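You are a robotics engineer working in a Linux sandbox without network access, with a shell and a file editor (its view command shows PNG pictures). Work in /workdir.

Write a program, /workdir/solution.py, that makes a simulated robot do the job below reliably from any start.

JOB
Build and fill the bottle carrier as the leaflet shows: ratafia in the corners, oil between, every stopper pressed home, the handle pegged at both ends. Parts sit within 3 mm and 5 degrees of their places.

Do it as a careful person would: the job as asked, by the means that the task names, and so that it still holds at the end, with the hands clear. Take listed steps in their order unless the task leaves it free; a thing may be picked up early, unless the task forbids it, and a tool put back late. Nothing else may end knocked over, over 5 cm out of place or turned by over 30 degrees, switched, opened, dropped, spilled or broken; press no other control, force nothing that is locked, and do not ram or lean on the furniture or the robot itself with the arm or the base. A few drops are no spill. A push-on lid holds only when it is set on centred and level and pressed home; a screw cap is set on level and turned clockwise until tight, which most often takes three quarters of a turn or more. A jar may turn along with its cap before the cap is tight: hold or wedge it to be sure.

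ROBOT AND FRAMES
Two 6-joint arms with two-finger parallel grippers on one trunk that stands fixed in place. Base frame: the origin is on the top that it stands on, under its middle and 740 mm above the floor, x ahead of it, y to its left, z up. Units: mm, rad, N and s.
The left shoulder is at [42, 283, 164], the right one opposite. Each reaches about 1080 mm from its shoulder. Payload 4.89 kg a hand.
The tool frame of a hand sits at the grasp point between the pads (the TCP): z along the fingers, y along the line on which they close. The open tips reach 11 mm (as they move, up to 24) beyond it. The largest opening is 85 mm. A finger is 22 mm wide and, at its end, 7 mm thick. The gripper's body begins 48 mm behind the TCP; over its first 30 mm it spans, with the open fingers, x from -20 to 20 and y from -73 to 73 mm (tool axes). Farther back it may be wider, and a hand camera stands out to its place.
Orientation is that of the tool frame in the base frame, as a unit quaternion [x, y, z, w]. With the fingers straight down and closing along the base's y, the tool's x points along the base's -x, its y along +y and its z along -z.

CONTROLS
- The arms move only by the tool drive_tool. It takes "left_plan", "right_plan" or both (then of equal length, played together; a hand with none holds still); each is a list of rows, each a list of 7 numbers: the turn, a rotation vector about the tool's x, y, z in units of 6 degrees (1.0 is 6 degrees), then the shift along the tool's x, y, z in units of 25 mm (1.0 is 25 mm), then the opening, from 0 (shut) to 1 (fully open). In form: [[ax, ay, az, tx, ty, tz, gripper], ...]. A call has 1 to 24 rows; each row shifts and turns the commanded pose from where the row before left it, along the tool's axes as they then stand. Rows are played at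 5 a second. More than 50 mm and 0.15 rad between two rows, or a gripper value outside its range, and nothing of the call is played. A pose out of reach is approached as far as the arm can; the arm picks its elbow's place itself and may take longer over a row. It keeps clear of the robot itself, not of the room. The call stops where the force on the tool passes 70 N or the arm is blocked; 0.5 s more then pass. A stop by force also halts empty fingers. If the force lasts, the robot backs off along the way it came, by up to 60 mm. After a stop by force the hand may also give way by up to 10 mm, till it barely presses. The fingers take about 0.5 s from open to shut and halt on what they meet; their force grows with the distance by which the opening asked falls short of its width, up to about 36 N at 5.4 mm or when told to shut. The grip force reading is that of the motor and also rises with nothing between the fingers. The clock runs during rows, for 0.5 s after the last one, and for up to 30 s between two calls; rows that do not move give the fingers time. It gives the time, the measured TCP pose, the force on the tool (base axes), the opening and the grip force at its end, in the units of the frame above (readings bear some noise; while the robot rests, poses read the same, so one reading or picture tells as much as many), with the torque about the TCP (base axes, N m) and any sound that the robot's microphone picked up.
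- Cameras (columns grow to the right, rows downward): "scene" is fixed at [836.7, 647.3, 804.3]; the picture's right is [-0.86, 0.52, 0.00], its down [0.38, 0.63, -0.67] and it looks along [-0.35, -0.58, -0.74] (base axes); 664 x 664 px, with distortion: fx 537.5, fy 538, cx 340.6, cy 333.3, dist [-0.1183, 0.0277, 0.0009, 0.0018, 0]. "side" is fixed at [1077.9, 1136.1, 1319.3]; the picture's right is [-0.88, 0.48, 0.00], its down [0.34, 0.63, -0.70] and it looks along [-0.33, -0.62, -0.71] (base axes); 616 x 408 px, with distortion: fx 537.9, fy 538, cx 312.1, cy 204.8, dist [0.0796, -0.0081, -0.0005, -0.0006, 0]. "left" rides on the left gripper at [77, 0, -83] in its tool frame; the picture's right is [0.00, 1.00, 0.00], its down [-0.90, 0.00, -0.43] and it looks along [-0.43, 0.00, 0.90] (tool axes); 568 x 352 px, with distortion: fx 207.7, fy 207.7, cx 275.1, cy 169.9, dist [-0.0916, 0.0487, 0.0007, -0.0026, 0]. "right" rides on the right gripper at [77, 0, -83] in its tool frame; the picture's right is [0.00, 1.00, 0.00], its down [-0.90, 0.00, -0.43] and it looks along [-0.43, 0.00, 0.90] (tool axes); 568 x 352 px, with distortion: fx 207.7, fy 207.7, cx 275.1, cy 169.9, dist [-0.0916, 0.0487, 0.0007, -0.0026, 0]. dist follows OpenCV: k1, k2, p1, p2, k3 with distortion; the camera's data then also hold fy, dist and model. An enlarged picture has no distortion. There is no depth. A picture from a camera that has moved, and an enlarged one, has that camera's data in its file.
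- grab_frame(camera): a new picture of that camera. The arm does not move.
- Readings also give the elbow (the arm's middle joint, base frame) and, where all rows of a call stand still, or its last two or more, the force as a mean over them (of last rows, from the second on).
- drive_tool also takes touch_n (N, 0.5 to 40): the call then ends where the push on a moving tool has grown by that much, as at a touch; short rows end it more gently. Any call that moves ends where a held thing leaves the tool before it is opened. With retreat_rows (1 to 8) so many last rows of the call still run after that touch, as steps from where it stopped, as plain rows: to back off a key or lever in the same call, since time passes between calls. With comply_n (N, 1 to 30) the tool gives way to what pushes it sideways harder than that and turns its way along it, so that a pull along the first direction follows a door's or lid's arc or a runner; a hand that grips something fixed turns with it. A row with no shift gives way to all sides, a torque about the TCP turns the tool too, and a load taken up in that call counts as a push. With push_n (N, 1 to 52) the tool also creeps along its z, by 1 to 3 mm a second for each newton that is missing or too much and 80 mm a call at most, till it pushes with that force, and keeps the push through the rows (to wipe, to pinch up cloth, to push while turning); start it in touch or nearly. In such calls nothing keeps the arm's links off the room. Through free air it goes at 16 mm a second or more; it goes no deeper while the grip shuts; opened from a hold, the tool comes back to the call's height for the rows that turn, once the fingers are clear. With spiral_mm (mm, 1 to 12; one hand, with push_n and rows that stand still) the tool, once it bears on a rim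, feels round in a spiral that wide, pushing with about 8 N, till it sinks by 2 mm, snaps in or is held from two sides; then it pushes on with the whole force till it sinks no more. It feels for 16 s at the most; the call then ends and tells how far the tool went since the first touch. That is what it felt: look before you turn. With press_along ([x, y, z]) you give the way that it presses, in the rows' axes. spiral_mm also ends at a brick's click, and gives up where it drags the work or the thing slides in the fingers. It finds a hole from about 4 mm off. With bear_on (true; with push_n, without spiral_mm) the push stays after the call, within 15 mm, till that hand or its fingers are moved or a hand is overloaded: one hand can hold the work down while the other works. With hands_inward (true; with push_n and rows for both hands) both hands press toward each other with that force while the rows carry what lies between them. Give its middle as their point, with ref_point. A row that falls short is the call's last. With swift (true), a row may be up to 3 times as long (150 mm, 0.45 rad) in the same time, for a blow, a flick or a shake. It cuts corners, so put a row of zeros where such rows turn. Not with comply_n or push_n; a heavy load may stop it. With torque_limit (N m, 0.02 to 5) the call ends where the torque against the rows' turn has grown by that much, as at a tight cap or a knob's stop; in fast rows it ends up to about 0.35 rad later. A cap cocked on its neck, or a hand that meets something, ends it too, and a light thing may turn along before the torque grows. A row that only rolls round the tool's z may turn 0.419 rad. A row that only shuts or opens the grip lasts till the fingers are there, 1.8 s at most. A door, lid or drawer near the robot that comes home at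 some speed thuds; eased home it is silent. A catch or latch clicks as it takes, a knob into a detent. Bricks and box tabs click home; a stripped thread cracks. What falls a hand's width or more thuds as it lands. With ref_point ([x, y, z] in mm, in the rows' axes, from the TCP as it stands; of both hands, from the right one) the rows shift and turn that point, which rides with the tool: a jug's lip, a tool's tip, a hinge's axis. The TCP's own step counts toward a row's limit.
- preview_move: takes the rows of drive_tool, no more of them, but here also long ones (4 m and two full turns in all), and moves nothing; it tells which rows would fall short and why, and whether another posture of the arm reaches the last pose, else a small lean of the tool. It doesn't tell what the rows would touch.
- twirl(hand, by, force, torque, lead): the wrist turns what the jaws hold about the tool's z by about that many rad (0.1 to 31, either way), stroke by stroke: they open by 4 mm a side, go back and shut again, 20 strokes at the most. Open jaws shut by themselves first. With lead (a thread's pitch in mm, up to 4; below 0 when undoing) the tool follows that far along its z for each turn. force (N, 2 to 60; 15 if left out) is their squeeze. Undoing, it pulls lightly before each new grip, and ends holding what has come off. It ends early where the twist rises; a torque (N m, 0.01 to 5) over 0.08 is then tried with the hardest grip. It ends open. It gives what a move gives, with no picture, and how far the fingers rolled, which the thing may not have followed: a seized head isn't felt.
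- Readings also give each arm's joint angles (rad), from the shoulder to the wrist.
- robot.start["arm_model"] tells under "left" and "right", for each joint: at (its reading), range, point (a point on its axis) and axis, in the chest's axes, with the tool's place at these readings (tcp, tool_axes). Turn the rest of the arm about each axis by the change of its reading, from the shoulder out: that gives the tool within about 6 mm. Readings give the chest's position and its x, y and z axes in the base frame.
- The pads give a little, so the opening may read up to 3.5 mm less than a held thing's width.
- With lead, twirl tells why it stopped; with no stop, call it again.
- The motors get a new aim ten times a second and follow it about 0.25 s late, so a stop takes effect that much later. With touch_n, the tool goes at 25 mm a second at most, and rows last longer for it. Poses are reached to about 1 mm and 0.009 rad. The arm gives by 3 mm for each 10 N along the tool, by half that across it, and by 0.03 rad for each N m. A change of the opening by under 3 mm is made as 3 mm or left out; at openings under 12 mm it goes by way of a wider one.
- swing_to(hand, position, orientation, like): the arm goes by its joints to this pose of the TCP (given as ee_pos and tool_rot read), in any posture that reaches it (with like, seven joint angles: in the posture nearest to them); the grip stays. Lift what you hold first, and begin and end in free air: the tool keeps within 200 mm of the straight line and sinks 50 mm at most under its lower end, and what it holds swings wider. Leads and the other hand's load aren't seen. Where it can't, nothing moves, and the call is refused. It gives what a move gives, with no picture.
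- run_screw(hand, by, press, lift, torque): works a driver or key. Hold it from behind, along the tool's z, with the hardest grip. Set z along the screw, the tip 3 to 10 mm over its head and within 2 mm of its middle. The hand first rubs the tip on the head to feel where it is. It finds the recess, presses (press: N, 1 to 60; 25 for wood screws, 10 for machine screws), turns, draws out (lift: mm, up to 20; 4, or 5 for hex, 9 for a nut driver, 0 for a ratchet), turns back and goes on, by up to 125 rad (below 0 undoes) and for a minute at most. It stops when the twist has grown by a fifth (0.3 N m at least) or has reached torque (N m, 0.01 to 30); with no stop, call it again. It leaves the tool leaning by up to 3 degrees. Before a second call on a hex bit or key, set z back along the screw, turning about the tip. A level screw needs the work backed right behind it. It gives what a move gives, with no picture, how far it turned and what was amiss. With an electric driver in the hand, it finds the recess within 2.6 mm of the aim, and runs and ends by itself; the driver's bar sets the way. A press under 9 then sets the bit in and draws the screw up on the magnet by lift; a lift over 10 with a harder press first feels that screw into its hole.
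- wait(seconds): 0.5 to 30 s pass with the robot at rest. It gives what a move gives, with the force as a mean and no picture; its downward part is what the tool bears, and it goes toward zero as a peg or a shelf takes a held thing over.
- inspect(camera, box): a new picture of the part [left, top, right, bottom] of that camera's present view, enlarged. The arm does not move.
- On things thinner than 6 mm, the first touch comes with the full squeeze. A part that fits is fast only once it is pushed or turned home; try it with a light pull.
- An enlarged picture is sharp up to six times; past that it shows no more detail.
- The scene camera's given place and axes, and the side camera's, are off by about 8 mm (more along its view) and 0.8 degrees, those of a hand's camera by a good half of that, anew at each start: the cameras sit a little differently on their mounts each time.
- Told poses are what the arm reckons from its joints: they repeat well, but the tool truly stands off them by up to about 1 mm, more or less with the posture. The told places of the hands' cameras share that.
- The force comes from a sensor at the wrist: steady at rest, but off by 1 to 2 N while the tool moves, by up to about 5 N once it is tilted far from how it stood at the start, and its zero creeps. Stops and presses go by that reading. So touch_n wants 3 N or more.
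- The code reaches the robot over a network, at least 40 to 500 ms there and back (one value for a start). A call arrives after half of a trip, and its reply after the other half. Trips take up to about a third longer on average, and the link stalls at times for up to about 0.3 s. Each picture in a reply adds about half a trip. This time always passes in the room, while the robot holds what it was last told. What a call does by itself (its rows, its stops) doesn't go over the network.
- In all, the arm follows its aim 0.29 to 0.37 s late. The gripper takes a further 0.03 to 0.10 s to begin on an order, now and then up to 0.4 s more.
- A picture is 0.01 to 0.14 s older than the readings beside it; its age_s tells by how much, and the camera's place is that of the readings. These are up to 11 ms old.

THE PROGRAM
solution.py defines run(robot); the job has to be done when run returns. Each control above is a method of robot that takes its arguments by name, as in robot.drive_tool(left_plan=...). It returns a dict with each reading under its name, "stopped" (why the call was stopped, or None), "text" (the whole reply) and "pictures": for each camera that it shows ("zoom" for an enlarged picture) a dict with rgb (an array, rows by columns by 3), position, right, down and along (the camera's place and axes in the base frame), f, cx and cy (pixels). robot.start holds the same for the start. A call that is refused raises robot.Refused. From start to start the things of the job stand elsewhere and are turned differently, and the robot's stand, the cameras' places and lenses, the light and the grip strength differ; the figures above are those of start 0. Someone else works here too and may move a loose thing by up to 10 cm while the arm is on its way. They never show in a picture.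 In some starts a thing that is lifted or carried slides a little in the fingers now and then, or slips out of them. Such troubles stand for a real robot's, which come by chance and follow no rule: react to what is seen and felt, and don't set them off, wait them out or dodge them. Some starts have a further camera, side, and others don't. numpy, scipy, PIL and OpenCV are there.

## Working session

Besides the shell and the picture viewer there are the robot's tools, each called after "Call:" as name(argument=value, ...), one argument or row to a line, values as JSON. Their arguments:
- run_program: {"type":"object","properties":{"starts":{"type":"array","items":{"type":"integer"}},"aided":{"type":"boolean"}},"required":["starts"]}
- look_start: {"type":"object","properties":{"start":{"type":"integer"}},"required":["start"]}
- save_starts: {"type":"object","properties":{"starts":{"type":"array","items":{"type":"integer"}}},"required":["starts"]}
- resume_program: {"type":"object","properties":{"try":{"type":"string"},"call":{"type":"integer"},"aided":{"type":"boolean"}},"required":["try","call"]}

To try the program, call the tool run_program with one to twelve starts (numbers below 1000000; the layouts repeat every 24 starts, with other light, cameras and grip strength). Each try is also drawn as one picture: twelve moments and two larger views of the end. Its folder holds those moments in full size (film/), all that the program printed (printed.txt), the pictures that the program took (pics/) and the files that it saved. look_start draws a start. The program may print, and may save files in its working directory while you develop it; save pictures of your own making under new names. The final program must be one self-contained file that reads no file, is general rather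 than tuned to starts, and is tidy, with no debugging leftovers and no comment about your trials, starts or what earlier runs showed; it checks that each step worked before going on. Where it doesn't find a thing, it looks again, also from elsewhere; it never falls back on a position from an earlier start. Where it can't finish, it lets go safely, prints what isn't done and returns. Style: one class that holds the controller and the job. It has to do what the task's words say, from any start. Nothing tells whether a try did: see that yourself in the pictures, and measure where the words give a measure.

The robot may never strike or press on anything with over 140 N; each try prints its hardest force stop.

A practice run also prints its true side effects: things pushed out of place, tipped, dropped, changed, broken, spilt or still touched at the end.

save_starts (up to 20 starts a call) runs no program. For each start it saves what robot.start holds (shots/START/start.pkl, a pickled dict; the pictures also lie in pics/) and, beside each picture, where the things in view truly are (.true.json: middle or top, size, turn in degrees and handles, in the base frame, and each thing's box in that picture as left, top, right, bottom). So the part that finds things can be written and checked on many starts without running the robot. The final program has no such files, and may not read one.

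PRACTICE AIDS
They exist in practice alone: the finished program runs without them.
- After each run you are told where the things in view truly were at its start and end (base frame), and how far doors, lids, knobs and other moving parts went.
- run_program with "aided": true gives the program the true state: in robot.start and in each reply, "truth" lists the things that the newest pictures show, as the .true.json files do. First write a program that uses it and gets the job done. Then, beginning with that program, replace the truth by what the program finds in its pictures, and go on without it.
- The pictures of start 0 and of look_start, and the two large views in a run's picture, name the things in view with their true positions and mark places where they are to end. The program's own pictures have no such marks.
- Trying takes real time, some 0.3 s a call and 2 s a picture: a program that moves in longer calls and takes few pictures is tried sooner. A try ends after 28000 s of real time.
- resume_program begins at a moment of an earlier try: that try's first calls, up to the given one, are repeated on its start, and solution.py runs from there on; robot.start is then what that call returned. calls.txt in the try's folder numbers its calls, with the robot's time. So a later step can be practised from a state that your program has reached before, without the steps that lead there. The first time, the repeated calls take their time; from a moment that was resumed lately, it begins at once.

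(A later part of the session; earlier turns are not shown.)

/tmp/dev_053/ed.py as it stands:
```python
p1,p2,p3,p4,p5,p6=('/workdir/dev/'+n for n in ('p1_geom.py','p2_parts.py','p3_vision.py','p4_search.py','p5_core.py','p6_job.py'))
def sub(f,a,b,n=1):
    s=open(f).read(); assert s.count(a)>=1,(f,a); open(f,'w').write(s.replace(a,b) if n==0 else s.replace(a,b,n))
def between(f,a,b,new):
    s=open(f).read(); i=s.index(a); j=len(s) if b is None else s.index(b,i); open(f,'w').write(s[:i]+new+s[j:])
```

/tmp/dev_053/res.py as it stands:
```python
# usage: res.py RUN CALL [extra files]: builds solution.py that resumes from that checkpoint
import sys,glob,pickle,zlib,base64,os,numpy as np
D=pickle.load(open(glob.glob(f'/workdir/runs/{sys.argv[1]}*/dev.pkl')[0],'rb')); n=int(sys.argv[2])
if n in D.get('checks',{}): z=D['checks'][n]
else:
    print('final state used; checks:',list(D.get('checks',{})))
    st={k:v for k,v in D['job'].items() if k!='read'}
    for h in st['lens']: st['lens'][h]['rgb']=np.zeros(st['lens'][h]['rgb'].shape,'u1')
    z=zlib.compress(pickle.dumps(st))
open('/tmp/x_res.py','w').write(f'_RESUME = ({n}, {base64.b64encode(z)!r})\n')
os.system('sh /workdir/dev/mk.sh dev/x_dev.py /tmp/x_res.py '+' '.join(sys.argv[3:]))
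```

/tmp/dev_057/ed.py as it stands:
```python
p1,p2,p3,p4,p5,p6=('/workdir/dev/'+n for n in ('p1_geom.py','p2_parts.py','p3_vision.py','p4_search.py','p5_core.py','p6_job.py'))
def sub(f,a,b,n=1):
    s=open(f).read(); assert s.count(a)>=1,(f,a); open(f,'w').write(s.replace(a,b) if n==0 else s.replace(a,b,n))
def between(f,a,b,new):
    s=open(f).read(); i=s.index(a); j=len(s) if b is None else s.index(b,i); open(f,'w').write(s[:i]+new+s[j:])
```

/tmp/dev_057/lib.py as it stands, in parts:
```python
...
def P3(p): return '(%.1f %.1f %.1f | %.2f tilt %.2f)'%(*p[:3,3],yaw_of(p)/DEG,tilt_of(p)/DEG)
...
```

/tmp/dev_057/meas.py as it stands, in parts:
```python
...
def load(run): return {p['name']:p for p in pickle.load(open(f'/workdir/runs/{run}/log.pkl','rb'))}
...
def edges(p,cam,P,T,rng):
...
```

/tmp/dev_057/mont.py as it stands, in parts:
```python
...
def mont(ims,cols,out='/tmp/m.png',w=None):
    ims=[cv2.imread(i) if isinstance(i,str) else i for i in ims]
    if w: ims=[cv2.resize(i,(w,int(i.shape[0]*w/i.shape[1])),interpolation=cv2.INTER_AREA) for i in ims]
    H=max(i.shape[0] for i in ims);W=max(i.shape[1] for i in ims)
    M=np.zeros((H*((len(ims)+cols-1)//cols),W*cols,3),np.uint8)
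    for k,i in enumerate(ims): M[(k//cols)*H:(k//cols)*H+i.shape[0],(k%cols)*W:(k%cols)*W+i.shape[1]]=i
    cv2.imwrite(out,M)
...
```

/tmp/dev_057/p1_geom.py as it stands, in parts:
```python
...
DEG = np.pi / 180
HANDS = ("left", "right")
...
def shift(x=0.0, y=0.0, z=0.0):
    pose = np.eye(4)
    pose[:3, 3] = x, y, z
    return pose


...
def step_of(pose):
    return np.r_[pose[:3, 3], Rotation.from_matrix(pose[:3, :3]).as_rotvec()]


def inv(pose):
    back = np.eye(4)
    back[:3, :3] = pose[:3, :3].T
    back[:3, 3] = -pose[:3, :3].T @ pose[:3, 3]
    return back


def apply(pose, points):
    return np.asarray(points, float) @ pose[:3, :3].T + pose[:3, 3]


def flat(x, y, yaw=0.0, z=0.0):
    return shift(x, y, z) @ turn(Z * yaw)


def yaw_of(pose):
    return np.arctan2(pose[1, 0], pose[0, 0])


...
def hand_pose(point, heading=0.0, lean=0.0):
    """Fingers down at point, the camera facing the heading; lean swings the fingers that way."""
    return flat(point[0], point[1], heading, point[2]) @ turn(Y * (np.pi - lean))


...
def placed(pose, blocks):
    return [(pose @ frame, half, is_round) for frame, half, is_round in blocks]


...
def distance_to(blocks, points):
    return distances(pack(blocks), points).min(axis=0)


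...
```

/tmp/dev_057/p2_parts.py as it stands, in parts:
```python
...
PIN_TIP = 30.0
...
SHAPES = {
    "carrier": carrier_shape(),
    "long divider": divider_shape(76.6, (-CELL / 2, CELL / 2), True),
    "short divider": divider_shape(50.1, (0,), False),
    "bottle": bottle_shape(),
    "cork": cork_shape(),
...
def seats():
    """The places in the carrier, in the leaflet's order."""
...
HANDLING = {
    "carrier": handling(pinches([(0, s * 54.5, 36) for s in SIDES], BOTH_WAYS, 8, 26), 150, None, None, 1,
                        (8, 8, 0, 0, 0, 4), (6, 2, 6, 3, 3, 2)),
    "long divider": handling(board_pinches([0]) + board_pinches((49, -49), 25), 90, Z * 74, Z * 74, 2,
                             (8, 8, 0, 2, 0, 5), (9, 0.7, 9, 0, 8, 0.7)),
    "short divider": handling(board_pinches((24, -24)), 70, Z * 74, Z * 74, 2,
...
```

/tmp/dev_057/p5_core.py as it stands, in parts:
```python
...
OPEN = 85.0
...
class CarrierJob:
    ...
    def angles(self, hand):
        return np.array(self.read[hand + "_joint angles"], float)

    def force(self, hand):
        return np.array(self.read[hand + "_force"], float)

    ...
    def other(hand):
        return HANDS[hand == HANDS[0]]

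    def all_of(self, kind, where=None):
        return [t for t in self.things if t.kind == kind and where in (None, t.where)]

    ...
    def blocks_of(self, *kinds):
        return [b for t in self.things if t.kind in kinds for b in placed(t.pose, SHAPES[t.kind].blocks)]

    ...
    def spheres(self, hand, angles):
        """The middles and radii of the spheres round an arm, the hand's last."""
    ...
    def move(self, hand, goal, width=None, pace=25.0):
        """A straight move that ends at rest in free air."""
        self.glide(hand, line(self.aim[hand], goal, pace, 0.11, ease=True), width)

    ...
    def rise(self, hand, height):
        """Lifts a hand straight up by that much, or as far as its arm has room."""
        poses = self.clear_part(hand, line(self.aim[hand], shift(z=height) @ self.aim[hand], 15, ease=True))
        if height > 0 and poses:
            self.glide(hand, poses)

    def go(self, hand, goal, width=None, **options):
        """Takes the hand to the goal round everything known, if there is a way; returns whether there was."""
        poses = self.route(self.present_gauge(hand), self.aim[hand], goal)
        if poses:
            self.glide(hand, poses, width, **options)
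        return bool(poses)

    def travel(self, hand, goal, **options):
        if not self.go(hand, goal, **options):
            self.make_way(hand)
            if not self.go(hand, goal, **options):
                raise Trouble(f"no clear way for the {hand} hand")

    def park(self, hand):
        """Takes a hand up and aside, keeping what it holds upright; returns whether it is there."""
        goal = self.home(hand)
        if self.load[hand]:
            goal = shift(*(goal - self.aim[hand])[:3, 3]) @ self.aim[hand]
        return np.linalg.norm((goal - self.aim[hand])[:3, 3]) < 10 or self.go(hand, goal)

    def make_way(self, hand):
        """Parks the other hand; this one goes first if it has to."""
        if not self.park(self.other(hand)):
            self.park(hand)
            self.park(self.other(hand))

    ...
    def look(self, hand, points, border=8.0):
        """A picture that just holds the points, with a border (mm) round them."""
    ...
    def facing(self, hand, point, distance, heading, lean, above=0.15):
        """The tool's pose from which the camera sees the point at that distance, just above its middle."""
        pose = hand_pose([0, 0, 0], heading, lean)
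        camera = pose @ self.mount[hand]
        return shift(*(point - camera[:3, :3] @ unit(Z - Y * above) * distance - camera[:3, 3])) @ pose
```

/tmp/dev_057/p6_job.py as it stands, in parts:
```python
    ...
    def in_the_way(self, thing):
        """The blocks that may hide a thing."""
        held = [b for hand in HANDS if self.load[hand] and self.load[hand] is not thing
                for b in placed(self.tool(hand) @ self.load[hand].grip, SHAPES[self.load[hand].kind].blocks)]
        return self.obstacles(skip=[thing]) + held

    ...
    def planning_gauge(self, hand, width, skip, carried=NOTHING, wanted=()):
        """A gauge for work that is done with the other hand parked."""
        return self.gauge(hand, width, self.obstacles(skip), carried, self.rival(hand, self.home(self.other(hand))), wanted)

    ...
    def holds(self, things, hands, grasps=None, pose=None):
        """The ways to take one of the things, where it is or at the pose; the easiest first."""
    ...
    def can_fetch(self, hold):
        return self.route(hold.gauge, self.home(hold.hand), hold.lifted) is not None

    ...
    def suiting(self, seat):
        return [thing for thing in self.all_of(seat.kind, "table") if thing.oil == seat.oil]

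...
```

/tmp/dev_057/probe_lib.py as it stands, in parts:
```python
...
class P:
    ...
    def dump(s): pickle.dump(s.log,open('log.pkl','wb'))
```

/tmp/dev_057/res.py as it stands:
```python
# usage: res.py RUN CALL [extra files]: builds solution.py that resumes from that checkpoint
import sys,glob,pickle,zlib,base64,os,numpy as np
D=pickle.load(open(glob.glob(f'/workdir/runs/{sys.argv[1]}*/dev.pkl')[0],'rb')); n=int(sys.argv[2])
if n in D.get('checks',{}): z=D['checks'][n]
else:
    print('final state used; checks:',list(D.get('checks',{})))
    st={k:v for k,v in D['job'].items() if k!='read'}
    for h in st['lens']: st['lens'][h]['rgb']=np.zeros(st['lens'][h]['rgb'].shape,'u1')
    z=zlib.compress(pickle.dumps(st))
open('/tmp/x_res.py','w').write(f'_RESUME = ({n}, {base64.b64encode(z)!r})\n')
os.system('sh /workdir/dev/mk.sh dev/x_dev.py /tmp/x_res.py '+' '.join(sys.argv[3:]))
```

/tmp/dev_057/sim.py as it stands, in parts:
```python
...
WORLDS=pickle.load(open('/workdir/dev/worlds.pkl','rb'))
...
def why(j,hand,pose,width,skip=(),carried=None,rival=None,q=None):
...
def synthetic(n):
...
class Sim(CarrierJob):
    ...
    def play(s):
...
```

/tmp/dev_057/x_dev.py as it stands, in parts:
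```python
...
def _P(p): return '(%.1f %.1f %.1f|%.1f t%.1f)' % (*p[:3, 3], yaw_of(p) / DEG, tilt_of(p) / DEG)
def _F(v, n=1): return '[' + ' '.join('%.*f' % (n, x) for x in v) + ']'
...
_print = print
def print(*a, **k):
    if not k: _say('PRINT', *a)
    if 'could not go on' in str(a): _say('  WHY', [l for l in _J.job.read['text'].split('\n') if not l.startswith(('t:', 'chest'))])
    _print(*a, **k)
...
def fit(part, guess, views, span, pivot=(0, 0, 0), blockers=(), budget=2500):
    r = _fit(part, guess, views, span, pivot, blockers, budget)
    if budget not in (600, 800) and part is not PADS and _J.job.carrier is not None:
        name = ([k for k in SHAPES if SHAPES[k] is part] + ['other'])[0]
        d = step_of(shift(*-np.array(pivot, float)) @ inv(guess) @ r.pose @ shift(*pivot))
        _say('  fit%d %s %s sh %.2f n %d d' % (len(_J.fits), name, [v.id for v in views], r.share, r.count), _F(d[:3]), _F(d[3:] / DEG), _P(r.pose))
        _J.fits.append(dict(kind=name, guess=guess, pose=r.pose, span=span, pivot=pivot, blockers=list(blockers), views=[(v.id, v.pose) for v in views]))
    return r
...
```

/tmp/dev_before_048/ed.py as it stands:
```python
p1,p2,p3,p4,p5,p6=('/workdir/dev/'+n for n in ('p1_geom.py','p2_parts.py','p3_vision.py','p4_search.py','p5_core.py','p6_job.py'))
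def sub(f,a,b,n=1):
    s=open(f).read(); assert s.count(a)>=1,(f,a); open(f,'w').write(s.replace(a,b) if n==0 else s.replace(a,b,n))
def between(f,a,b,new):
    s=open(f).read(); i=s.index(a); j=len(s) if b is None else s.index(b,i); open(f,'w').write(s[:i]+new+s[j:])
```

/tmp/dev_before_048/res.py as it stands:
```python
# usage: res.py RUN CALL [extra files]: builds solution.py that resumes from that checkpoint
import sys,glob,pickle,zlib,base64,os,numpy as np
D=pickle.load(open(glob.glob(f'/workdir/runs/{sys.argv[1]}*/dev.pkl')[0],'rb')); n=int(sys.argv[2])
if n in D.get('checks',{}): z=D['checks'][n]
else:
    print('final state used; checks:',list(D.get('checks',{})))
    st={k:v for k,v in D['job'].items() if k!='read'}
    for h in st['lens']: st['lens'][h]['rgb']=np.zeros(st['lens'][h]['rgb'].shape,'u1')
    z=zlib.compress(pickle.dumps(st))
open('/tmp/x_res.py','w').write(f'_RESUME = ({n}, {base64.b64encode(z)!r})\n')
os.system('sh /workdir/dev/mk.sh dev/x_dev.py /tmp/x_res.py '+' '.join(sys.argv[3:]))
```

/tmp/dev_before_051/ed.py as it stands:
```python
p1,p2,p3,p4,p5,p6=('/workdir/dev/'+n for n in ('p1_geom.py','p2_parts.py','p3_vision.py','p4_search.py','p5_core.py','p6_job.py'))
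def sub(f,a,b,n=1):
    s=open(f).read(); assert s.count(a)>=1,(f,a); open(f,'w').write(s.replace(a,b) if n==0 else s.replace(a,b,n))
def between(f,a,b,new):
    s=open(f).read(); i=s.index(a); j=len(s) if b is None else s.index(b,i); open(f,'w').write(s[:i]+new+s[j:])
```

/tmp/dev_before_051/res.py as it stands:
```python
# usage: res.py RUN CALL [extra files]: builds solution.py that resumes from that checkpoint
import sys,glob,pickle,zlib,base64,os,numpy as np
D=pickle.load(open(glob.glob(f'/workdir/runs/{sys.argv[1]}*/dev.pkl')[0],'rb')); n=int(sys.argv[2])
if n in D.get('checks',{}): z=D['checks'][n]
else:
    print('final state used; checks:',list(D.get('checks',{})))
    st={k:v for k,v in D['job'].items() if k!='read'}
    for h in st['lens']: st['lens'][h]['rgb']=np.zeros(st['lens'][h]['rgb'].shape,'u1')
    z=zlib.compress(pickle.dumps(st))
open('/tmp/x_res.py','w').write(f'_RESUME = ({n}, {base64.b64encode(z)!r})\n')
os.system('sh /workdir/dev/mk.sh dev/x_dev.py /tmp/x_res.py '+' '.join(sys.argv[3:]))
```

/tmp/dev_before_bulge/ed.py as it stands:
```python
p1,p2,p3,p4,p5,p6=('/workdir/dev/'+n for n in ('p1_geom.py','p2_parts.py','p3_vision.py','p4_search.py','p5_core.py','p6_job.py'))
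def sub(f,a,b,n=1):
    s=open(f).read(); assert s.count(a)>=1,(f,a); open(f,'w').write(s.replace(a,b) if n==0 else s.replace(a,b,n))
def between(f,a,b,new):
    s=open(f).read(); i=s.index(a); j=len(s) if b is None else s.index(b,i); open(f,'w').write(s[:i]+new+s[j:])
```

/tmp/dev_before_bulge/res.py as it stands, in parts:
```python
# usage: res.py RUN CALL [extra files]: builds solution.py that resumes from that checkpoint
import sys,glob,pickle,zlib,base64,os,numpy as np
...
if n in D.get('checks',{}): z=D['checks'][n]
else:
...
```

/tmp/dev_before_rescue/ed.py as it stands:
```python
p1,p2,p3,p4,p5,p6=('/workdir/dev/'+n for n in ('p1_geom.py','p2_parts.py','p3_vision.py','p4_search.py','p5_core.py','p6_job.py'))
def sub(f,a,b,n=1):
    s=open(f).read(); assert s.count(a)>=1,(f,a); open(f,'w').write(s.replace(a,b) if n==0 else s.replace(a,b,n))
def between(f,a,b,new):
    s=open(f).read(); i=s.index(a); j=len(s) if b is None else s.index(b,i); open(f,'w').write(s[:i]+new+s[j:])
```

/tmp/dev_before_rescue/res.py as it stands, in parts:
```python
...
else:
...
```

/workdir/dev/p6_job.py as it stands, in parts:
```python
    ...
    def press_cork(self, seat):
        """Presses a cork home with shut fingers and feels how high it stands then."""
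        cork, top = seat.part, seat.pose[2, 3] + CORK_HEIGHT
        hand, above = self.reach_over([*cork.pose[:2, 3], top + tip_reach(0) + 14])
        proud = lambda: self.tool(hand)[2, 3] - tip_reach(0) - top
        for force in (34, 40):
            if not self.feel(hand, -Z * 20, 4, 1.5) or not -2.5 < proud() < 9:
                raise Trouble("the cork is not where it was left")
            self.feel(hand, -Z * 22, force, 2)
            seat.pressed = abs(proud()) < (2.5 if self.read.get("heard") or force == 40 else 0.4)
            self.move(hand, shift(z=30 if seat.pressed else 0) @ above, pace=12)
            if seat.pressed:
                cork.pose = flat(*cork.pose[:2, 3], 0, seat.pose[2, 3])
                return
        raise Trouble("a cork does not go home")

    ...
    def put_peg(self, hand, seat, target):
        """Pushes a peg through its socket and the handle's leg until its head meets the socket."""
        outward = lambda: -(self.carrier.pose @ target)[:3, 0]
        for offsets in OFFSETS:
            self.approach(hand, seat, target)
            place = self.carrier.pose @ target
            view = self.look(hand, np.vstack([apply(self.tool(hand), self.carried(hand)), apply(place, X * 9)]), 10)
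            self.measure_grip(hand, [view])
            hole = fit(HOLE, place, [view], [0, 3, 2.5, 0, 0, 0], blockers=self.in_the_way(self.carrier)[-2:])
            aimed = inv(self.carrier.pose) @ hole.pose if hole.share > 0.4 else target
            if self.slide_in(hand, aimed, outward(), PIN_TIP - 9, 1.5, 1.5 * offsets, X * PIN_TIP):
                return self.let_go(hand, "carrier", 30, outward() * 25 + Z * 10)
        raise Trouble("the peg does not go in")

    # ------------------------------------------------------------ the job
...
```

```bash
cd /workdir && ls runs/057_start184; tail -32 runs/057_start184/log.txt | cut -c1-170
```

```text
calls.txt
dev.pkl
film
film.png
log.txt
pics
printed.txt
solution.py
1183.8 #469   drive right {} w 32 -> 32.0 (410.7 -256.6 509.5|-179.8 t0.4) F [1.1 0.1 -0.1]  
1188.6 #471   fit112 other [102] sh 0.93 n 130 d [-0.2 -0.4 0.0] [0.0 0.0 0.5] (569.1 -10.8 9.0|17.4 t0.0)
1198.6 #476   settle [-0.1 -1.0 0.6][-0.0 0.1 -0.2][-0.1 -0.0 -0.0] [-0.13 0.10 -0.04] [0.23 0.03 -0.23]
1201.0 #477   drive right {'touch_n': 6} w None -> 32.0 (569.2 -10.7 30.1|-162.9 t0.2) F [1.1 0.5 0.5]  
1208.2 #481   settle [0.1 -0.0 -0.0][0.2 -0.1 0.2][0.2 -0.2 0.3] [-0.10 0.00 -0.55] [0.23 0.03 0.24]
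1210.0 #482   drive right {} w 0 -> 18.0 (569.0 -10.8 29.7|-162.4 t0.2) F [1.5 0.2 0.1]  
1212.3 #483 CHECK
1212.3 #483 SETDOWN right (589.1 -30.3 9.0|16.8 t0.0)
1214.6 #484   settle  [0.44 -0.26 0.10] [0.00 -0.00 0.05]
1218.4 #485   drive right {'touch_n': 4} w None -> 18.0 (589.0 -30.3 29.6|-162.9 t0.2) F [0.9 1.1 1.2] stopped in row 14 (right hand): TO 
1220.2 #486   drive right {} w 32 -> 32.0 (589.0 -30.3 29.6|-162.9 t0.2) F [1.3 0.8 0.6]  
1224.8 #489   fit113 other [103] sh 0.94 n 131 d [0.2 0.3 0.0] [0.0 0.0 0.4] (589.2 -29.9 9.0|17.2 t0.0)
1224.8 #489 PICK right peg (589.2 -29.9 9.0|17.2 t0.0) heading 17 tilt 24 cpu 138
1228.3 #491   fit114 other [104] sh 0.81 n 105 d [0.2 0.3 0.0] [0.0 0.0 0.0] (589.3 -29.5 9.0|17.2 t0.0)
1231.1 #492   settle  [-0.38 0.55 -0.21] [0.14 -0.29 0.01]
1233.5 #493   drive right {'touch_n': 6} w None -> 32.0 (576.5 -33.8 27.8|-162.7 t23.8) F [2.1 0.8 1.6]  
1233.5 #493   settle  [0.16 0.31 -0.45] [0.13 -0.16 0.03]
1235.2 #494   drive right {} w 0 -> 18.0 (576.4 -33.8 27.7|-162.7 t23.8) F [2.0 0.7 1.4]  
1237.6 #495 CHECK
1243.5 #497   fit115 other [105] sh 0.83 n 228 d [-2.2 -0.3 0.0] [0.0 0.0 0.2] (443.1 59.5 0.0|92.7 t0.0)
1250.7 #498   drive right {'touch_n': 7} w None -> 18.0 (451.3 -98.7 55.1|-87.3 t23.7) F [0.6 0.3 -0.5]  
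1250.7 #499   fit116 other [106] sh 1.00 n 47 d [-0.0 0.1 -0.2] [-0.0 -1.0 0.3] (450.7 -85.1 36.2|92.9 t0.9)
1250.7 #499   fit117 other [106] sh 1.00 n 47 d [-0.0 0.1 -0.2] [-0.0 -1.0 0.3] (450.7 -85.2 36.2|92.9 t0.9)
1250.7 #499   fit118 other [106] sh 0.83 n 35 d [0.0 0.1 0.6] [0.0 0.0 0.0] (448.0 -49.1 36.6|92.7 t0.0)
1253.8 #500   settle  [-0.20 0.12 0.15] [-0.10 0.14 0.12]
1256.0 #501   drive right {'touch_n': 4} w None -> 18.0 (449.5 -78.4 55.6|-87.4 t23.0) F [-0.6 -0.7 -0.6]  
1258.8 #502   drive right {'touch_n': 6} w None -> 18.0 (449.2 -61.7 55.6|-87.4 t23.0) F [0.4 -0.5 -0.6] stopped in row 9 (right hand): TOU 
1258.8 #502   slide_in True short -0.72
1260.6 #503   drive right {} w 30 -> 30.0 (449.1 -61.7 55.6|-87.4 t23.0) F [0.2 -0.3 -0.5]  
1262.8 #504 CHECK
1266.8 #505 CHECK
1273.7 #507 PRINT The carrier is built and filled.
```

```bash
cd /workdir && cat > /tmp/patch.py <<'EOF'
def _patch(j):
    def peek(tag):
        for seat, hand in zip(j.seats[-2:], HANDS if (j.carrier.pose @ j.seats[-2].pose)[1, 3] > j.carrier.pose[1, 3] else HANDS[::-1]):
            place = j.carrier.pose @ seat.pose
            point = apply(place, [9, 0, 4])
            j.make_way(hand)
            done = 0
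            for heading in (yaw_of(place) + np.pi / 2, yaw_of(place) - np.pi / 2):
                for dist in (200, 230, 260):
                    pose = j.facing(hand, point, dist, heading, 15 * DEG, 0.25)
                    if not done and j.go(hand, pose, OPEN):
                        v = j.look(hand, apply(place, SHAPES['peg'].skin), 6); done = 1
                        r = fit(SHAPES['peg'], place, [v], [3, 1, 1, 0, 0.03, 0.03], blockers=j.in_the_way(seat.part))
                        c = fit(SHAPES['carrier'], j.carrier.pose, [v], [3, 2, 0, 0, 0, 0], blockers=j.in_the_way(j.carrier))
                        _print(tag, hand, 'peg in carrier', _F(step_of(inv(c.pose) @ r.pose)[:3], 2), r.share, c.share, c.count)
            j.park(hand)
    peek('end')
    j.work = lambda: None
EOF
python3 dev/res.py 057_start184 505 /tmp/patch.py
```

```text
2187 solution.py
```

Call:
resume_program(
  try="057_start184",
  call=505,
)

```text
start 184: the program ran to its end; ended at 1298 s after 9 calls; force stops 0; side effects: none; picture: runs/058_start184/film.png
truly, at the start (base frame, mm): wooden bottle carrier middle [444.0, 62.0, 29.0], turned 93.0 degrees; long divider middle [393.0, -205.0, 37.0], turned 69.0 degrees; short divider middle [477.0, -238.0, 37.0], turned 69.0 degrees; short divider middle [435.0, -222.0, 37.0], turned 69.0 degrees; small ratafia bottle middle [524.0, -92.0, 63.0], turned 80.0 degrees; small oil bottle middle [653.0, -77.0, 63.0], turned 98.0 degrees; small ratafia bottle middle [611.0, -208.0, 63.0], turned 80.0 degrees; small ratafia bottle middle [485.0, 226.0, 63.0], turned 102.0 degrees; small oil bottle middle [550.0, 333.0, 63.0], turned 72.0 degrees; small ratafia bottle middle [642.0, 267.0, 63.0], turned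 118.0 degrees; carrier handle middle [482.0, 470.0, 100.0], turned -168.0 degrees; handle peg middle [579.0, -8.0, 9.0], turned -163.0 degrees; handle peg middle [602.0, 46.0, 9.0], turned 133.0 degrees; cork stopper middle [352.0, 222.0, 21.0], turned 88.0 degrees; cork stopper middle [354.0, 270.0, 21.0], turned 88.0 degrees; cork stopper middle [356.0, 318.0, 21.0], turned 88.0 degrees
truly, at the end (base frame, mm): wooden bottle carrier middle [443.0, 62.0, 29.0], turned 93.0 degrees; long divider middle [443.0, 62.0, 31.0], turned 93.0 degrees; short divider middle [442.0, 89.0, 31.0], turned 2.0 degrees; short divider middle [445.0, 35.0, 31.0], turned 3.0 degrees; small ratafia bottle middle [419.0, 8.0, 69.0], turned 113.0 degrees; small oil bottle middle [471.0, 64.0, 69.0], turned 100.0 degrees; small ratafia bottle middle [472.0, 10.0, 69.0], turned 112.0 degrees; small ratafia bottle middle [468.0, 117.0, 69.0], turned 105.0 degrees; small oil bottle middle [417.0, 61.0, 69.0], turned 45.0 degrees; small ratafia bottle middle [415.0, 115.0, 69.0], turned 60.0 degrees; carrier handle middle [443.0, 62.0, 100.0], turned 93.0 degrees; handle peg middle [448.0, -39.0, 35.0], turned -88.0 degrees; handle peg middle [439.0, 162.0, 35.0], turned 93.0 degrees; cork stopper middle [419.0, 8.0, 132.0], turned 60.0 degrees; cork stopper middle [417.0, 61.0, 132.0], turned 0.0 degrees; cork stopper middle [471.0, 64.0, 132.0], turned 30.0 degrees
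end left peg in carrier [108.96 0.32 36.22] 0.48863636363636365 0.63 63
end right peg in carrier [-110.99 0.25 35.61] 0.7560975609756098 0.41237113402061853 40
```

```bash
cd /workdir && python3 - <<'EOF'
import cv2,glob,numpy as np
fs=sorted(glob.glob('runs/058_start184/pics/*zoom.png')); print(fs)
ims=[cv2.resize(cv2.imread(f),None,fx=1.3,fy=1.3,interpolation=cv2.INTER_CUBIC) for f in fs[-2:]]
cv2.imwrite('/tmp/m.png',np.hstack(ims))
EOF
```

```text
['runs/058_start184/pics/565_zoom.png', 'runs/058_start184/pics/569_zoom.png']
```

View /tmp/m.png

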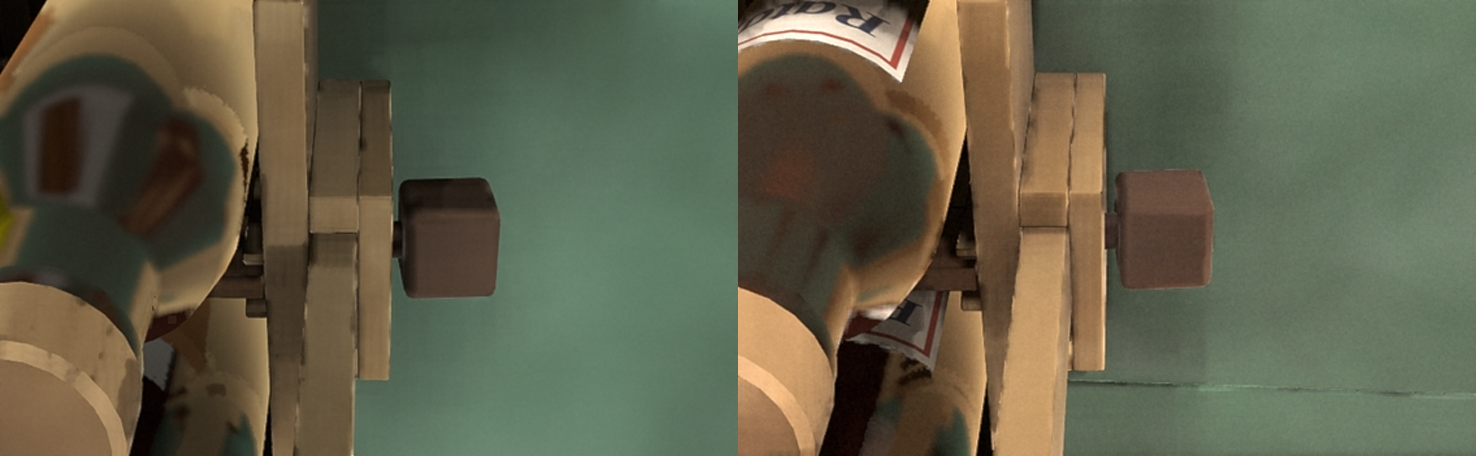

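```bash
cd /workdir && cat > /tmp/e.py <<'EOF'
exec(open('/workdir/dev/ed.py').read())
sub(p6,"""X * PIN_TIP):
                return self.let_go""","""X * PIN_TIP):
                # The touch shoves the carrier on a little, so the peg has to follow it.
                self.move(hand, shift(*outward() * -5) @ self.aim[hand], pace=1)
                return self.let_go""")
sub(p6,"""            self.move(hand, shift(z=30 if seat.pressed else 0) @ above, pace=12)
            if seat.pressed:
                cork.pose = flat(*cork.pose[:2, 3], 0, seat.pose[2, 3])
                return
""","""            self.move(hand, above, pace=12)
            if seat.pressed:
                cork.pose = flat(*cork.pose[:2, 3], 0, seat.pose[2, 3])
                return self.rise(hand, 30)
""")
EOF
python3 /tmp/e.py; grep -c "PICK .* handle" runs/05[0-4]_start{96,120,144,168}/log.txt 2>/dev/null; cat /tmp/sim_real.txt | tail -10 | cut -c1-200; grep CHECK runs/057_start184/log.txt | tail -8
sed -i 's/^    peek(.end.)$/    w = j.work; j.work = lambda: (w(), peek("end"))/; /j.work = lambda: None/d' /tmp/patch.py; tail -3 /tmp/patch.py
```

```text
runs/052_start144/log.txt:0
runs/053_start168/log.txt:2
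14 ok least 9 rows 2674 cpu 79 ['moved peg 20mm -30deg']
15 ok least 6 rows 3078 cpu 120 ['moved carrier 20mm 0deg', 'moved peg 221mm 30deg', 'moved peg 72mm 120deg']
16 ok least 6 rows 2588 cpu 92 ['moved peg 20mm -30deg', 'moved peg 28mm -0deg']
17 ok least 12 rows 2712 cpu 84 ['moved carrier 28mm -10deg', 'moved peg 0mm -30deg']
18 ok least 1 rows 2758 cpu 82 ['moved carrier 45mm 20deg', 'moved peg 0mm 60deg']
20 ok least 1 rows 2846 cpu 82 ['moved carrier 0mm 20deg', 'moved peg 60mm 60deg', 'moved peg 0mm -30deg']
19 ok least 2 rows 2779 cpu 101 ['moved carrier 57mm 40deg']
21 ok least 2 rows 2676 cpu 88 ['moved peg 0mm -30deg']
22 ok least 5 rows 2774 cpu 94 ['moved peg 0mm 30deg', 'moved peg 20mm 0deg']
23 ok least 3 rows 2643 cpu 77 ['moved peg 45mm 90deg']
1093.3 #435 CHECK
1118.9 #444 CHECK
1146.7 #457 CHECK
1171.9 #466 CHECK
1212.3 #483 CHECK
1237.6 #495 CHECK
1262.8 #504 CHECK
1266.8 #505 CHECK
                        _print(tag, hand, 'peg in carrier', _F(step_of(inv(c.pose) @ r.pose)[:3], 2), r.share, c.share, c.count)
            j.park(hand)
    w = j.work; j.work = lambda: (w(), peek("end"))
```

```bash
cd /workdir && python3 dev/res.py 057_start184 435 /tmp/patch.py
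```

```text
2188 solution.py
```

Call:
resume_program(
  try="057_start184",
  call=435,
)

```text
start 184: the program ran to its end; ended at 1312 s after 85 calls; force stops 0; side effects: none; picture: runs/059_start184/film.png
truly, at the start (base frame, mm): wooden bottle carrier middle [444.0, 62.0, 29.0], turned 93.0 degrees; long divider middle [393.0, -205.0, 37.0], turned 69.0 degrees; short divider middle [477.0, -238.0, 37.0], turned 69.0 degrees; short divider middle [435.0, -222.0, 37.0], turned 69.0 degrees; small ratafia bottle middle [524.0, -92.0, 63.0], turned 80.0 degrees; small oil bottle middle [653.0, -77.0, 63.0], turned 98.0 degrees; small ratafia bottle middle [611.0, -208.0, 63.0], turned 80.0 degrees; small ratafia bottle middle [485.0, 226.0, 63.0], turned 102.0 degrees; small oil bottle middle [550.0, 333.0, 63.0], turned 72.0 degrees; small ratafia bottle middle [642.0, 267.0, 63.0], turned 118.0 degrees; carrier handle middle [482.0, 470.0, 100.0], turned -168.0 degrees; handle peg middle [579.0, -8.0, 9.0], turned -163.0 degrees; handle peg middle [602.0, 46.0, 9.0], turned 133.0 degrees; cork stopper middle [352.0, 222.0, 21.0], turned 88.0 degrees; cork stopper middle [354.0, 270.0, 21.0], turned 88.0 degrees; cork stopper middle [356.0, 318.0, 21.0], turned 88.0 degrees
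truly, at the end (base frame, mm): wooden bottle carrier middle [443.0, 61.0, 29.0], turned 93.0 degrees; long divider middle [444.0, 61.0, 31.0], turned 93.0 degrees; short divider middle [442.0, 88.0, 31.0], turned 2.0 degrees; short divider middle [445.0, 34.0, 31.0], turned 3.0 degrees; small ratafia bottle middle [420.0, 6.0, 69.0], turned 113.0 degrees; small oil bottle middle [471.0, 63.0, 69.0], turned 100.0 degrees; small ratafia bottle middle [472.0, 9.0, 69.0], turned 112.0 degrees; small ratafia bottle middle [468.0, 116.0, 69.0], turned 105.0 degrees; small oil bottle middle [417.0, 60.0, 69.0], turned 45.0 degrees; small ratafia bottle middle [415.0, 114.0, 69.0], turned 60.0 degrees; carrier handle middle [444.0, 61.0, 100.0], turned 93.0 degrees; handle peg middle [448.0, -38.0, 35.0], turned -88.0 degrees; handle peg middle [439.0, 160.0, 35.0], turned 93.0 degrees; cork stopper middle [420.0, 6.0, 132.0], turned 60.0 degrees; cork stopper middle [417.0, 60.0, 132.0], turned 0.0 degrees; cork stopper middle [471.0, 63.0, 132.0], turned 30.0 degrees
The carrier is built and filled.
end left peg in carrier [116.02 1.09 36.10] 0.4888888888888889 0.44047619047619047 37
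end right peg in carrier [-109.47 -0.45 35.34] 0.8333333333333334 0.4772727272727273 42
```

```bash
cd /workdir && grep -A3 slide_in runs/059_start184/log.txt | cut -c1-150; python3 - <<'EOF'
import cv2,glob,numpy as np
fs=sorted(glob.glob('runs/059_start184/pics/*zoom.png'))
ims=[cv2.imread(f) for f in fs[-2:]]
cv2.imwrite('/tmp/m.png',np.hstack(ims))
EOF
```

```text
1177.5 #469   slide_in True short 0.14
1182.5 #471   drive left {} w 30 -> 30.0 (437.2 181.1 55.4|92.4 t23.5) F [1.1 1.6 -0.9]  
1184.8 #472 CHECK
1184.8 #472 PICK right peg (569.1 -10.3 9.0|16.8 t0.0) heading 17 tilt 0 cpu 9
--
1270.4 #507   slide_in True short -0.35
1275.4 #509   drive right {} w 30 -> 30.0 (449.2 -61.6 55.3|-88.2 t23.3) F [0.5 -0.9 -0.6]  
1277.6 #510 CHECK
1281.6 #511 CHECK
```

View /tmp/m.png

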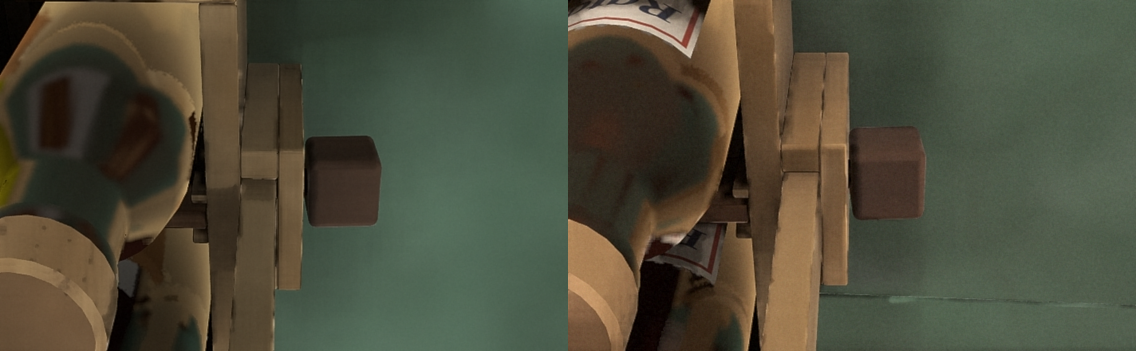

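```bash
cd /workdir && cat > /tmp/t19.py <<'EOF'
import sys; A0=sys.argv[1:]; sys.argv=['x']
exec(open('/workdir/dev/sim.py').read())
def top(j,name):
    im=np.full((400,620,3),255,'u1'); px=lambda p:np.round(np.c_[310-p[:,1]/2.2,350-p[:,0]/2.2]).astype(int)
    cv2.polylines(im,[px(j.table.reshape(-1,2))],True,(0,0,0))
    for t in j.things:
        for p in px(apply(t.pose,SHAPES[t.kind].skin)): cv2.circle(im,tuple(p.tolist()),1,(160,160,160) if t.kind=='leaflet' else (0,0,255) if t.kind in('bottle','handle') else (200,100,0),-1)
    for h in HANDS: cv2.circle(im,tuple(px(j.arms[h].points[:1])[0].tolist()),30,(0,128,0))
    cv2.putText(im,name,(5,20),0,.7,(0,0,0)); return im
if A0: mont([top(Sim(int(a)),a) for a in A0],3)
EOF
python3 /tmp/t19.py 45 48 50 15 31 39
```

```text
(no output)
```

View /tmp/m.png

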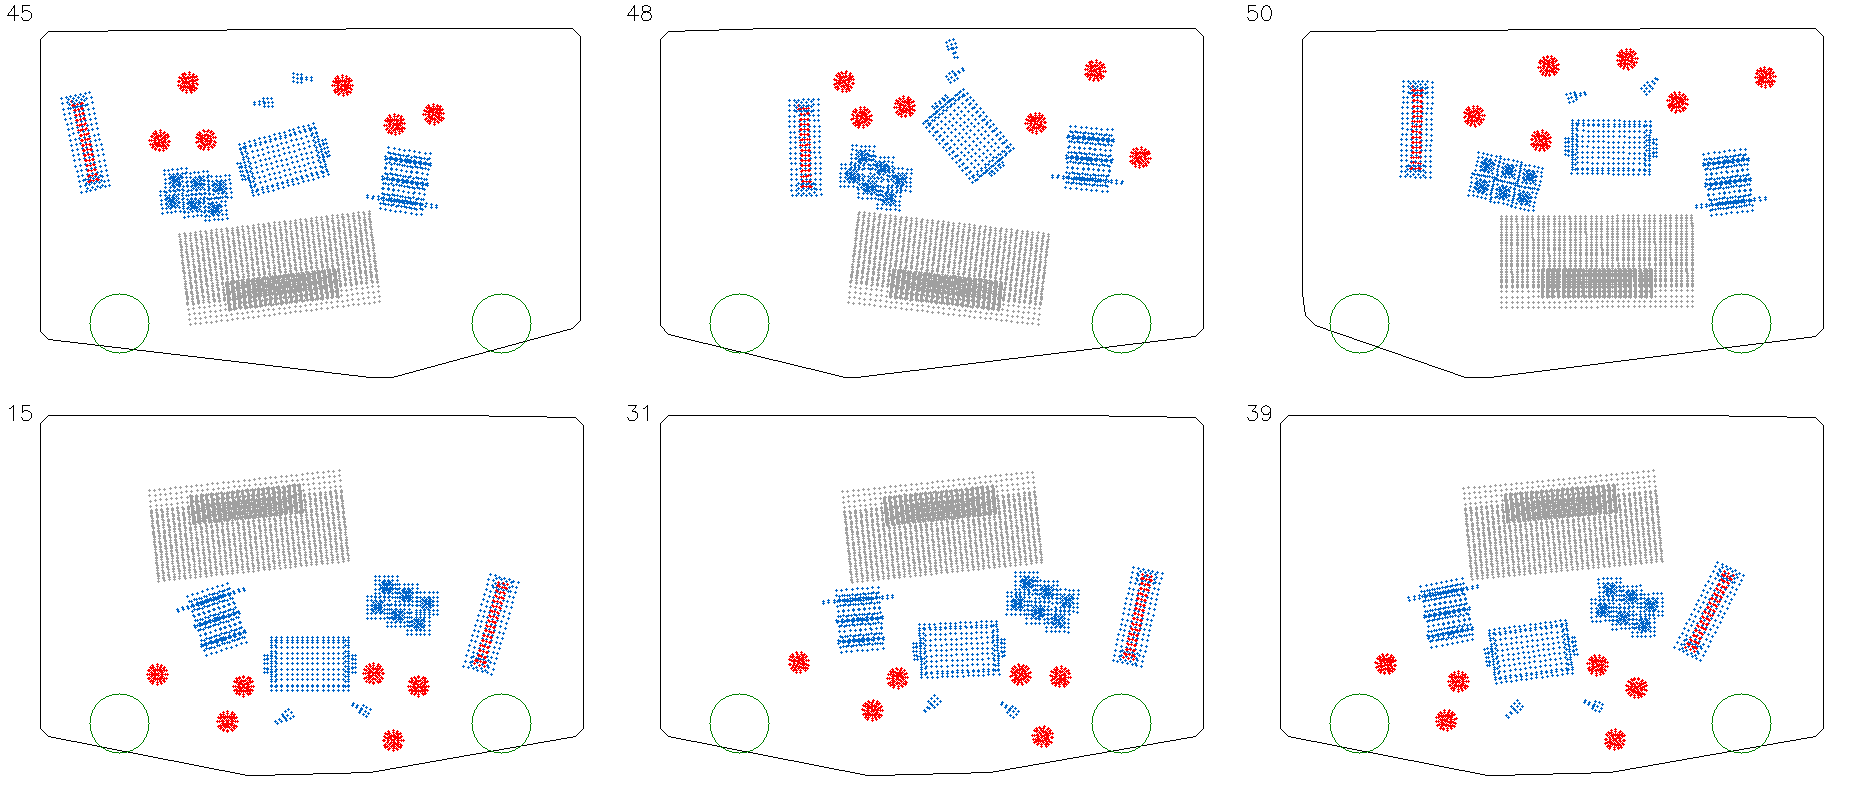

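```bash
cd /workdir && cat > /tmp/t20.py <<'EOF'
import sys; A0=sys.argv[1:]; sys.argv=['x']
exec(open('/workdir/dev/sim.py').read())
import multiprocessing as mp
def one(n):
    s=Sim(n).play(); s.tb=s.loc=None; s.robot=None
    pickle.dump({k:v for k,v in vars(s).items()},open(f'/tmp/fail_{n}.pkl','wb'))
cv2.setNumThreads(1)
with mp.Pool(2) as p: p.map(one,list(map(int,A0)),1)
EOF
export OMP_NUM_THREADS=1 OPENBLAS_NUM_THREADS=1; timeout 570 python3 /tmp/t20.py 45 48 50 31
cat > /tmp/t21.py <<'EOF'
import sys; A1=sys.argv[1:]; sys.argv=['x']
exec(open('/tmp/t19.py').read())
from collections import Counter
def failed(n):
    s=Sim.__new__(Sim); vars(s).update(pickle.load(open(f'/tmp/fail_{n}.pkl','rb'))); return s
for a in A1:
    j=failed(a); seat=next(s for s in j.seats if s.part is None); print('==',a,seat.kind,P3(j.carrier.pose),P3(j.carrier.pose@seat.pose))
    for t in j.suiting(seat):
        hs=j.holds([t],HANDS); print(t.kind,P3(t.pose),'holds',Counter(h.hand for h in hs),'fetch',[j.can_fetch(h) for h in hs[:3]])
        if not hs:
            for hand in HANDS:
                r=sorted((( j.room(j.planning_gauge(hand,g.opening,[t],wanted=placed(t.pose,SHAPES[t.kind].blocks)),[t.pose@g.pose],-99),k) for k,g in enumerate(HANDLING[t.kind].grasps)),reverse=True)[:2]
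                for room,k in r: g=HANDLING[t.kind].grasps[k]; print('    ',hand,'%.0f'%room,P3(t.pose@g.pose),why(j,hand,t.pose@g.pose,g.opening,[t]))
    for hand in HANDS:
        pose=j.carrier.pose@seat.pose; res=[]
        for g in HANDLING[seat.kind].grasps:
            for spin in HANDLING[seat.kind].turns[:2]:
                ga=j.planning_gauge(hand,g.thick+8,[]); res.append((j.room(ga,[pose@spin@g.pose,shift(*HANDLING[seat.kind].entry)@pose@spin@g.pose],-99),len(res),pose@spin@g.pose,g))
        for r,_,at,g in sorted(res,reverse=True)[:2]: print('  seat',hand,'%.0f'%r,P3(at),why(j,hand,at,g.thick+8))
EOF
python3 /tmp/t21.py 45 48 50 | cut -c1-200
```

```text
45 FAIL no handle was found within reach in fill/take_for/bring_to_hand seat 15 least 4 rows 2323 cpu 80 ['moved carrier 60mm 10deg']
48 FAIL no bottle was found within reach in fill/take_for/bring_to_hand seat 4 least 3 rows 1011 cpu 87 ['moved carrier 20mm 10deg', 'moved bottle 57mm 0deg']
31 FAIL no clear way for the left hand in fill/put_board/approach/travel seat 2 least -23 rows 570 cpu 26 ['VIEWS 6', 'moved carrier 40mm 0deg', 'ARMHIT right -23 in go/<genexpr> q0.15/-0.68/0.1 bottle h284 a-23 c99']
50 FAIL no bottle was found within reach in fill/take_for/bring_to_hand seat 8 least 5 rows 1443 cpu 113 ['moved carrier 89mm -0deg']
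== 45 handle (419.8 -1.3 0.0 | 115.67 tilt 0.00) (419.8 -1.3 12.0 | 115.67 tilt 0.00)
handle (458.0 494.6 12.0 | -167.91 tilt 0.00) holds Counter({'left': 4}) fetch [False, False, False]
  seat left 16 (419.8 -1.3 184.2 | -64.33 tilt 0.00) q0.62/0.18/2.6 
  seat left 16 (419.8 -1.3 184.2 | 115.67 tilt 0.00) q0.62/0.18/-0.5 
  seat right 16 (419.8 -1.3 184.2 | -64.33 tilt 0.00) q0.62/0.18/-1.4 
  seat right 16 (419.8 -1.3 184.2 | 115.67 tilt 0.00) q0.62/0.18/1.7 
== 48 bottle (472.3 -63.2 0.0 | 50.20 tilt 0.00) (492.7 -80.2 6.0 | 50.20 tilt 0.00)
bottle (615.5 -362.3 0.0 | -6.98 tilt 0.00) holds Counter() fetch []
     left -0 (614.7 -360.3 123.1 | -66.98 tilt 45.00) q0.74/0.98/2.8 leaflet h319 a-0 c99
     left -4 (613.9 -361.0 123.1 | -36.98 tilt 45.00) q0.85/1.00/-3.0 walls h453 a-4 c99
     right -10 (614.7 -360.3 123.1 | -66.98 tilt 45.00) q0.17/0.37/-1.9 leaflet h319 a-10 c99
     right -11 (613.9 -361.0 123.1 | -36.98 tilt 45.00) q0.07/0.33/-2.6 leaflet h297 a-11 c99
  seat left 20 (491.8 -79.4 129.8 | 140.20 tilt 22.00) q0.65/0.37/-0.0 
  seat left 20 (491.8 -79.4 129.8 | 140.20 tilt 22.00) q0.65/0.37/-0.0 
  seat right 22 (491.8 -79.4 129.8 | 140.20 tilt 22.00) q0.58/0.25/1.3 
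  seat right 22 (491.8 -79.4 129.8 | 140.20 tilt 22.00) q0.58/0.25/1.3 
== 50 bottle (366.8 -93.3 0.0 | 88.99 tilt 0.00) (392.4 -146.8 6.0 | 88.99 tilt 0.00)
bottle (601.1 -472.4 0.0 | 2.79 tilt 0.00) holds Counter() fetch []
     left -36 (601.0 -470.3 123.1 | -87.21 tilt 45.00) q0.78/1.34/2.6 walls h365 a4 c99; leaflet h294 a-36 c99
     left -inf (602.9 -473.4 123.1 | 152.79 tilt 45.00) no IK
     right -14 (601.0 -470.3 123.1 | -87.21 tilt 45.00) q-0.02/0.36/-1.7 leaflet h294 a-14 c99
     right -18 (599.9 -470.7 123.1 | -57.21 tilt 45.00) q-0.09/0.32/-2.4 leaflet h277 a-18 c99
  seat left 11 (392.4 -145.5 129.7 | -91.01 tilt 25.00) q0.71/0.36/2.3 
  seat left 11 (392.4 -145.5 129.7 | -91.01 tilt 25.00) q0.71/0.36/2.3 
  seat right 13 (392.4 -146.8 130.0 | 178.99 tilt 0.00) q0.37/-0.04/0.4 
  seat right 13 (392.4 -146.8 130.0 | 178.99 tilt 0.00) q0.37/-0.04/0.4 
```

```bash
cd /workdir && cat > /tmp/t22.py <<'EOF'
import sys; sys.argv=['x']
exec(open('/workdir/dev/sim.py').read())
for n in list(range(24))+[45,48,50]:
    w=WORLDS[n] if n<24 else synthetic(n)[0]; of=lambda k:[t.pose for t in w['things'] if t.kind==k]
    L,C,H=of('leaflet')[0],of('carrier')[0],of('handle')[0]; B=min(of('bottle'),key=lambda p:p[1,3])
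    print(n,'L %.0f %4.0f %4.0f  C %.0f %4.0f  H %.0f %.0f  B %.0f %.0f'%(L[0,3],L[1,3],yaw_of(L)/DEG,C[0,3],C[1,3],H[0,3],H[1,3],B[0,3],B[1,3]))
EOF
python3 /tmp/t22.py | paste - - | column -t -s$'\t'
```

```text
bash: column: command not found
```

```bash
cd /workdir && python3 /tmp/t22.py | paste - -
```

```text
0 L 278   88    7  C 457   31  H 411 442  B 538 -305	1 L 278 -110   -3  C 416  -69  H 474 357  B 542 -382
2 L 271  -98    6  C 448  -91  H 452 279  B 406 -476	3 L 297  -60    7  C 438   38  H 464 475  B 532 -290
4 L 304    5   -4  C 436  -52  H 420 365  B 558 -404	5 L 292  -52    7  C 466  -29  H 501 368  B 608 -404
6 L 275  -53    6  C 473  -54  H 417 363  B 565 -366	7 L 273 -100    0  C 419    2  H 508 379  B 399 -360
8 L 280  -55   -7  C 482   -8  H 462 414  B 567 -326	9 L 309 -107    1  C 429  -53  H 428 368  B 594 -378
10 L 302   16   -4  C 469   -5  H 329 317  B 428 -335	11 L 282  -36    9  C 432  -25  H 365 388  B 501 -334
12 L 289   -8   -2  C 450   38  H 419 441  B 459 -279	13 L 282  -59    5  C 412   37  H 335 439  B 569 -299
14 L 304  -21    0  C 465  -21  H 557 379  B 504 -343	15 L 395  125 -174  C 191    1  H 278 -398  B 142 -238
16 L 294  -52   -1  C 445   63  H 482 472  B 612 -207	17 L 267  -75    0  C 380  -18  H 370 391  B 490 -301
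18 L 302  -71    4  C 447 -128  H 510 259  B 590 -464	19 L 295 -111    1  C 431 -102  H 496 319  B 551 -450
20 L 284   59    3  C 431  -20  H 505 375  B 441 -342	21 L 307   65    3  C 469  -46  H 462 325  B 468 -432
22 L 306   64   -3  C 428  -45  H 518 354  B 549 -434	23 L 285   28    1  C 452  -32  H 523 352  B 600 -401
45 L 281   80    7  C 420   59  H 458 495  B 520 -271	48 L 280  -51   -7  C 472  -83  H 446 276  B 424 -462
50 L 296 -101    0  C 447 -133  H 486 294  B 601 -472	
```

```bash
cd /workdir && grep CHECK runs/057_start186/log.txt | tail -2; cat > /tmp/patch.py <<'EOF'
def _patch(j):
    def work():
        L = j.all_of('leaflet')[0]; hand = _HAND; free = j.other(hand); s = 1 if hand == 'left' else -1
        j.park(hand); j.park(free)
        blocks = j.blocks_of('leaflet')
        def room():
            m, r = j.spheres(hand, j.angles(hand)); d = distance_to(blocks, m) - r; k = d.argmin()
            return d[k], k, m[k]
        for heading in (180, 150, -150, 120, -120):
            if j.go(free, j.facing(free, apply(L.pose, [-60, 0, 110]), 430, heading * DEG, 20 * DEG), OPEN): break
        def see():
            v = j.look(free, apply(L.pose, SHAPES['leaflet'].edges[:, :3]), 20)
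            r = fit(SHAPES['leaflet'], L.pose, [v], [6, 10, 0, 0, 0, 2 * DEG]); L.pose = r.pose
            return _P(r.pose), round(r.share, 2)
        _print(see())
        j.travel(hand, hand_pose([600, s * 230, 150], 0))
        j.things = [t for t in j.things if t is not L]
        for y in range(260, 520, 30):
            j.move(hand, hand_pose([600, s * y, 150], 0), pace=10)
            d, k, m = room()
            _print(y, 'room %.0f sphere %d' % (d, k), _F(m, 0), 'F', _F(j.force(hand)), see())
            if d < -38: break
    j.work = work
_HAND = 'right'
EOF
python3 dev/res.py 057_start186 $(grep CHECK runs/057_start186/log.txt | tail -1 | sed 's/.*#\([0-9]*\).*/\1/') /tmp/patch.py
```

```text
1354.4 #601 CHECK
1358.2 #602 CHECK
2195 solution.py
```

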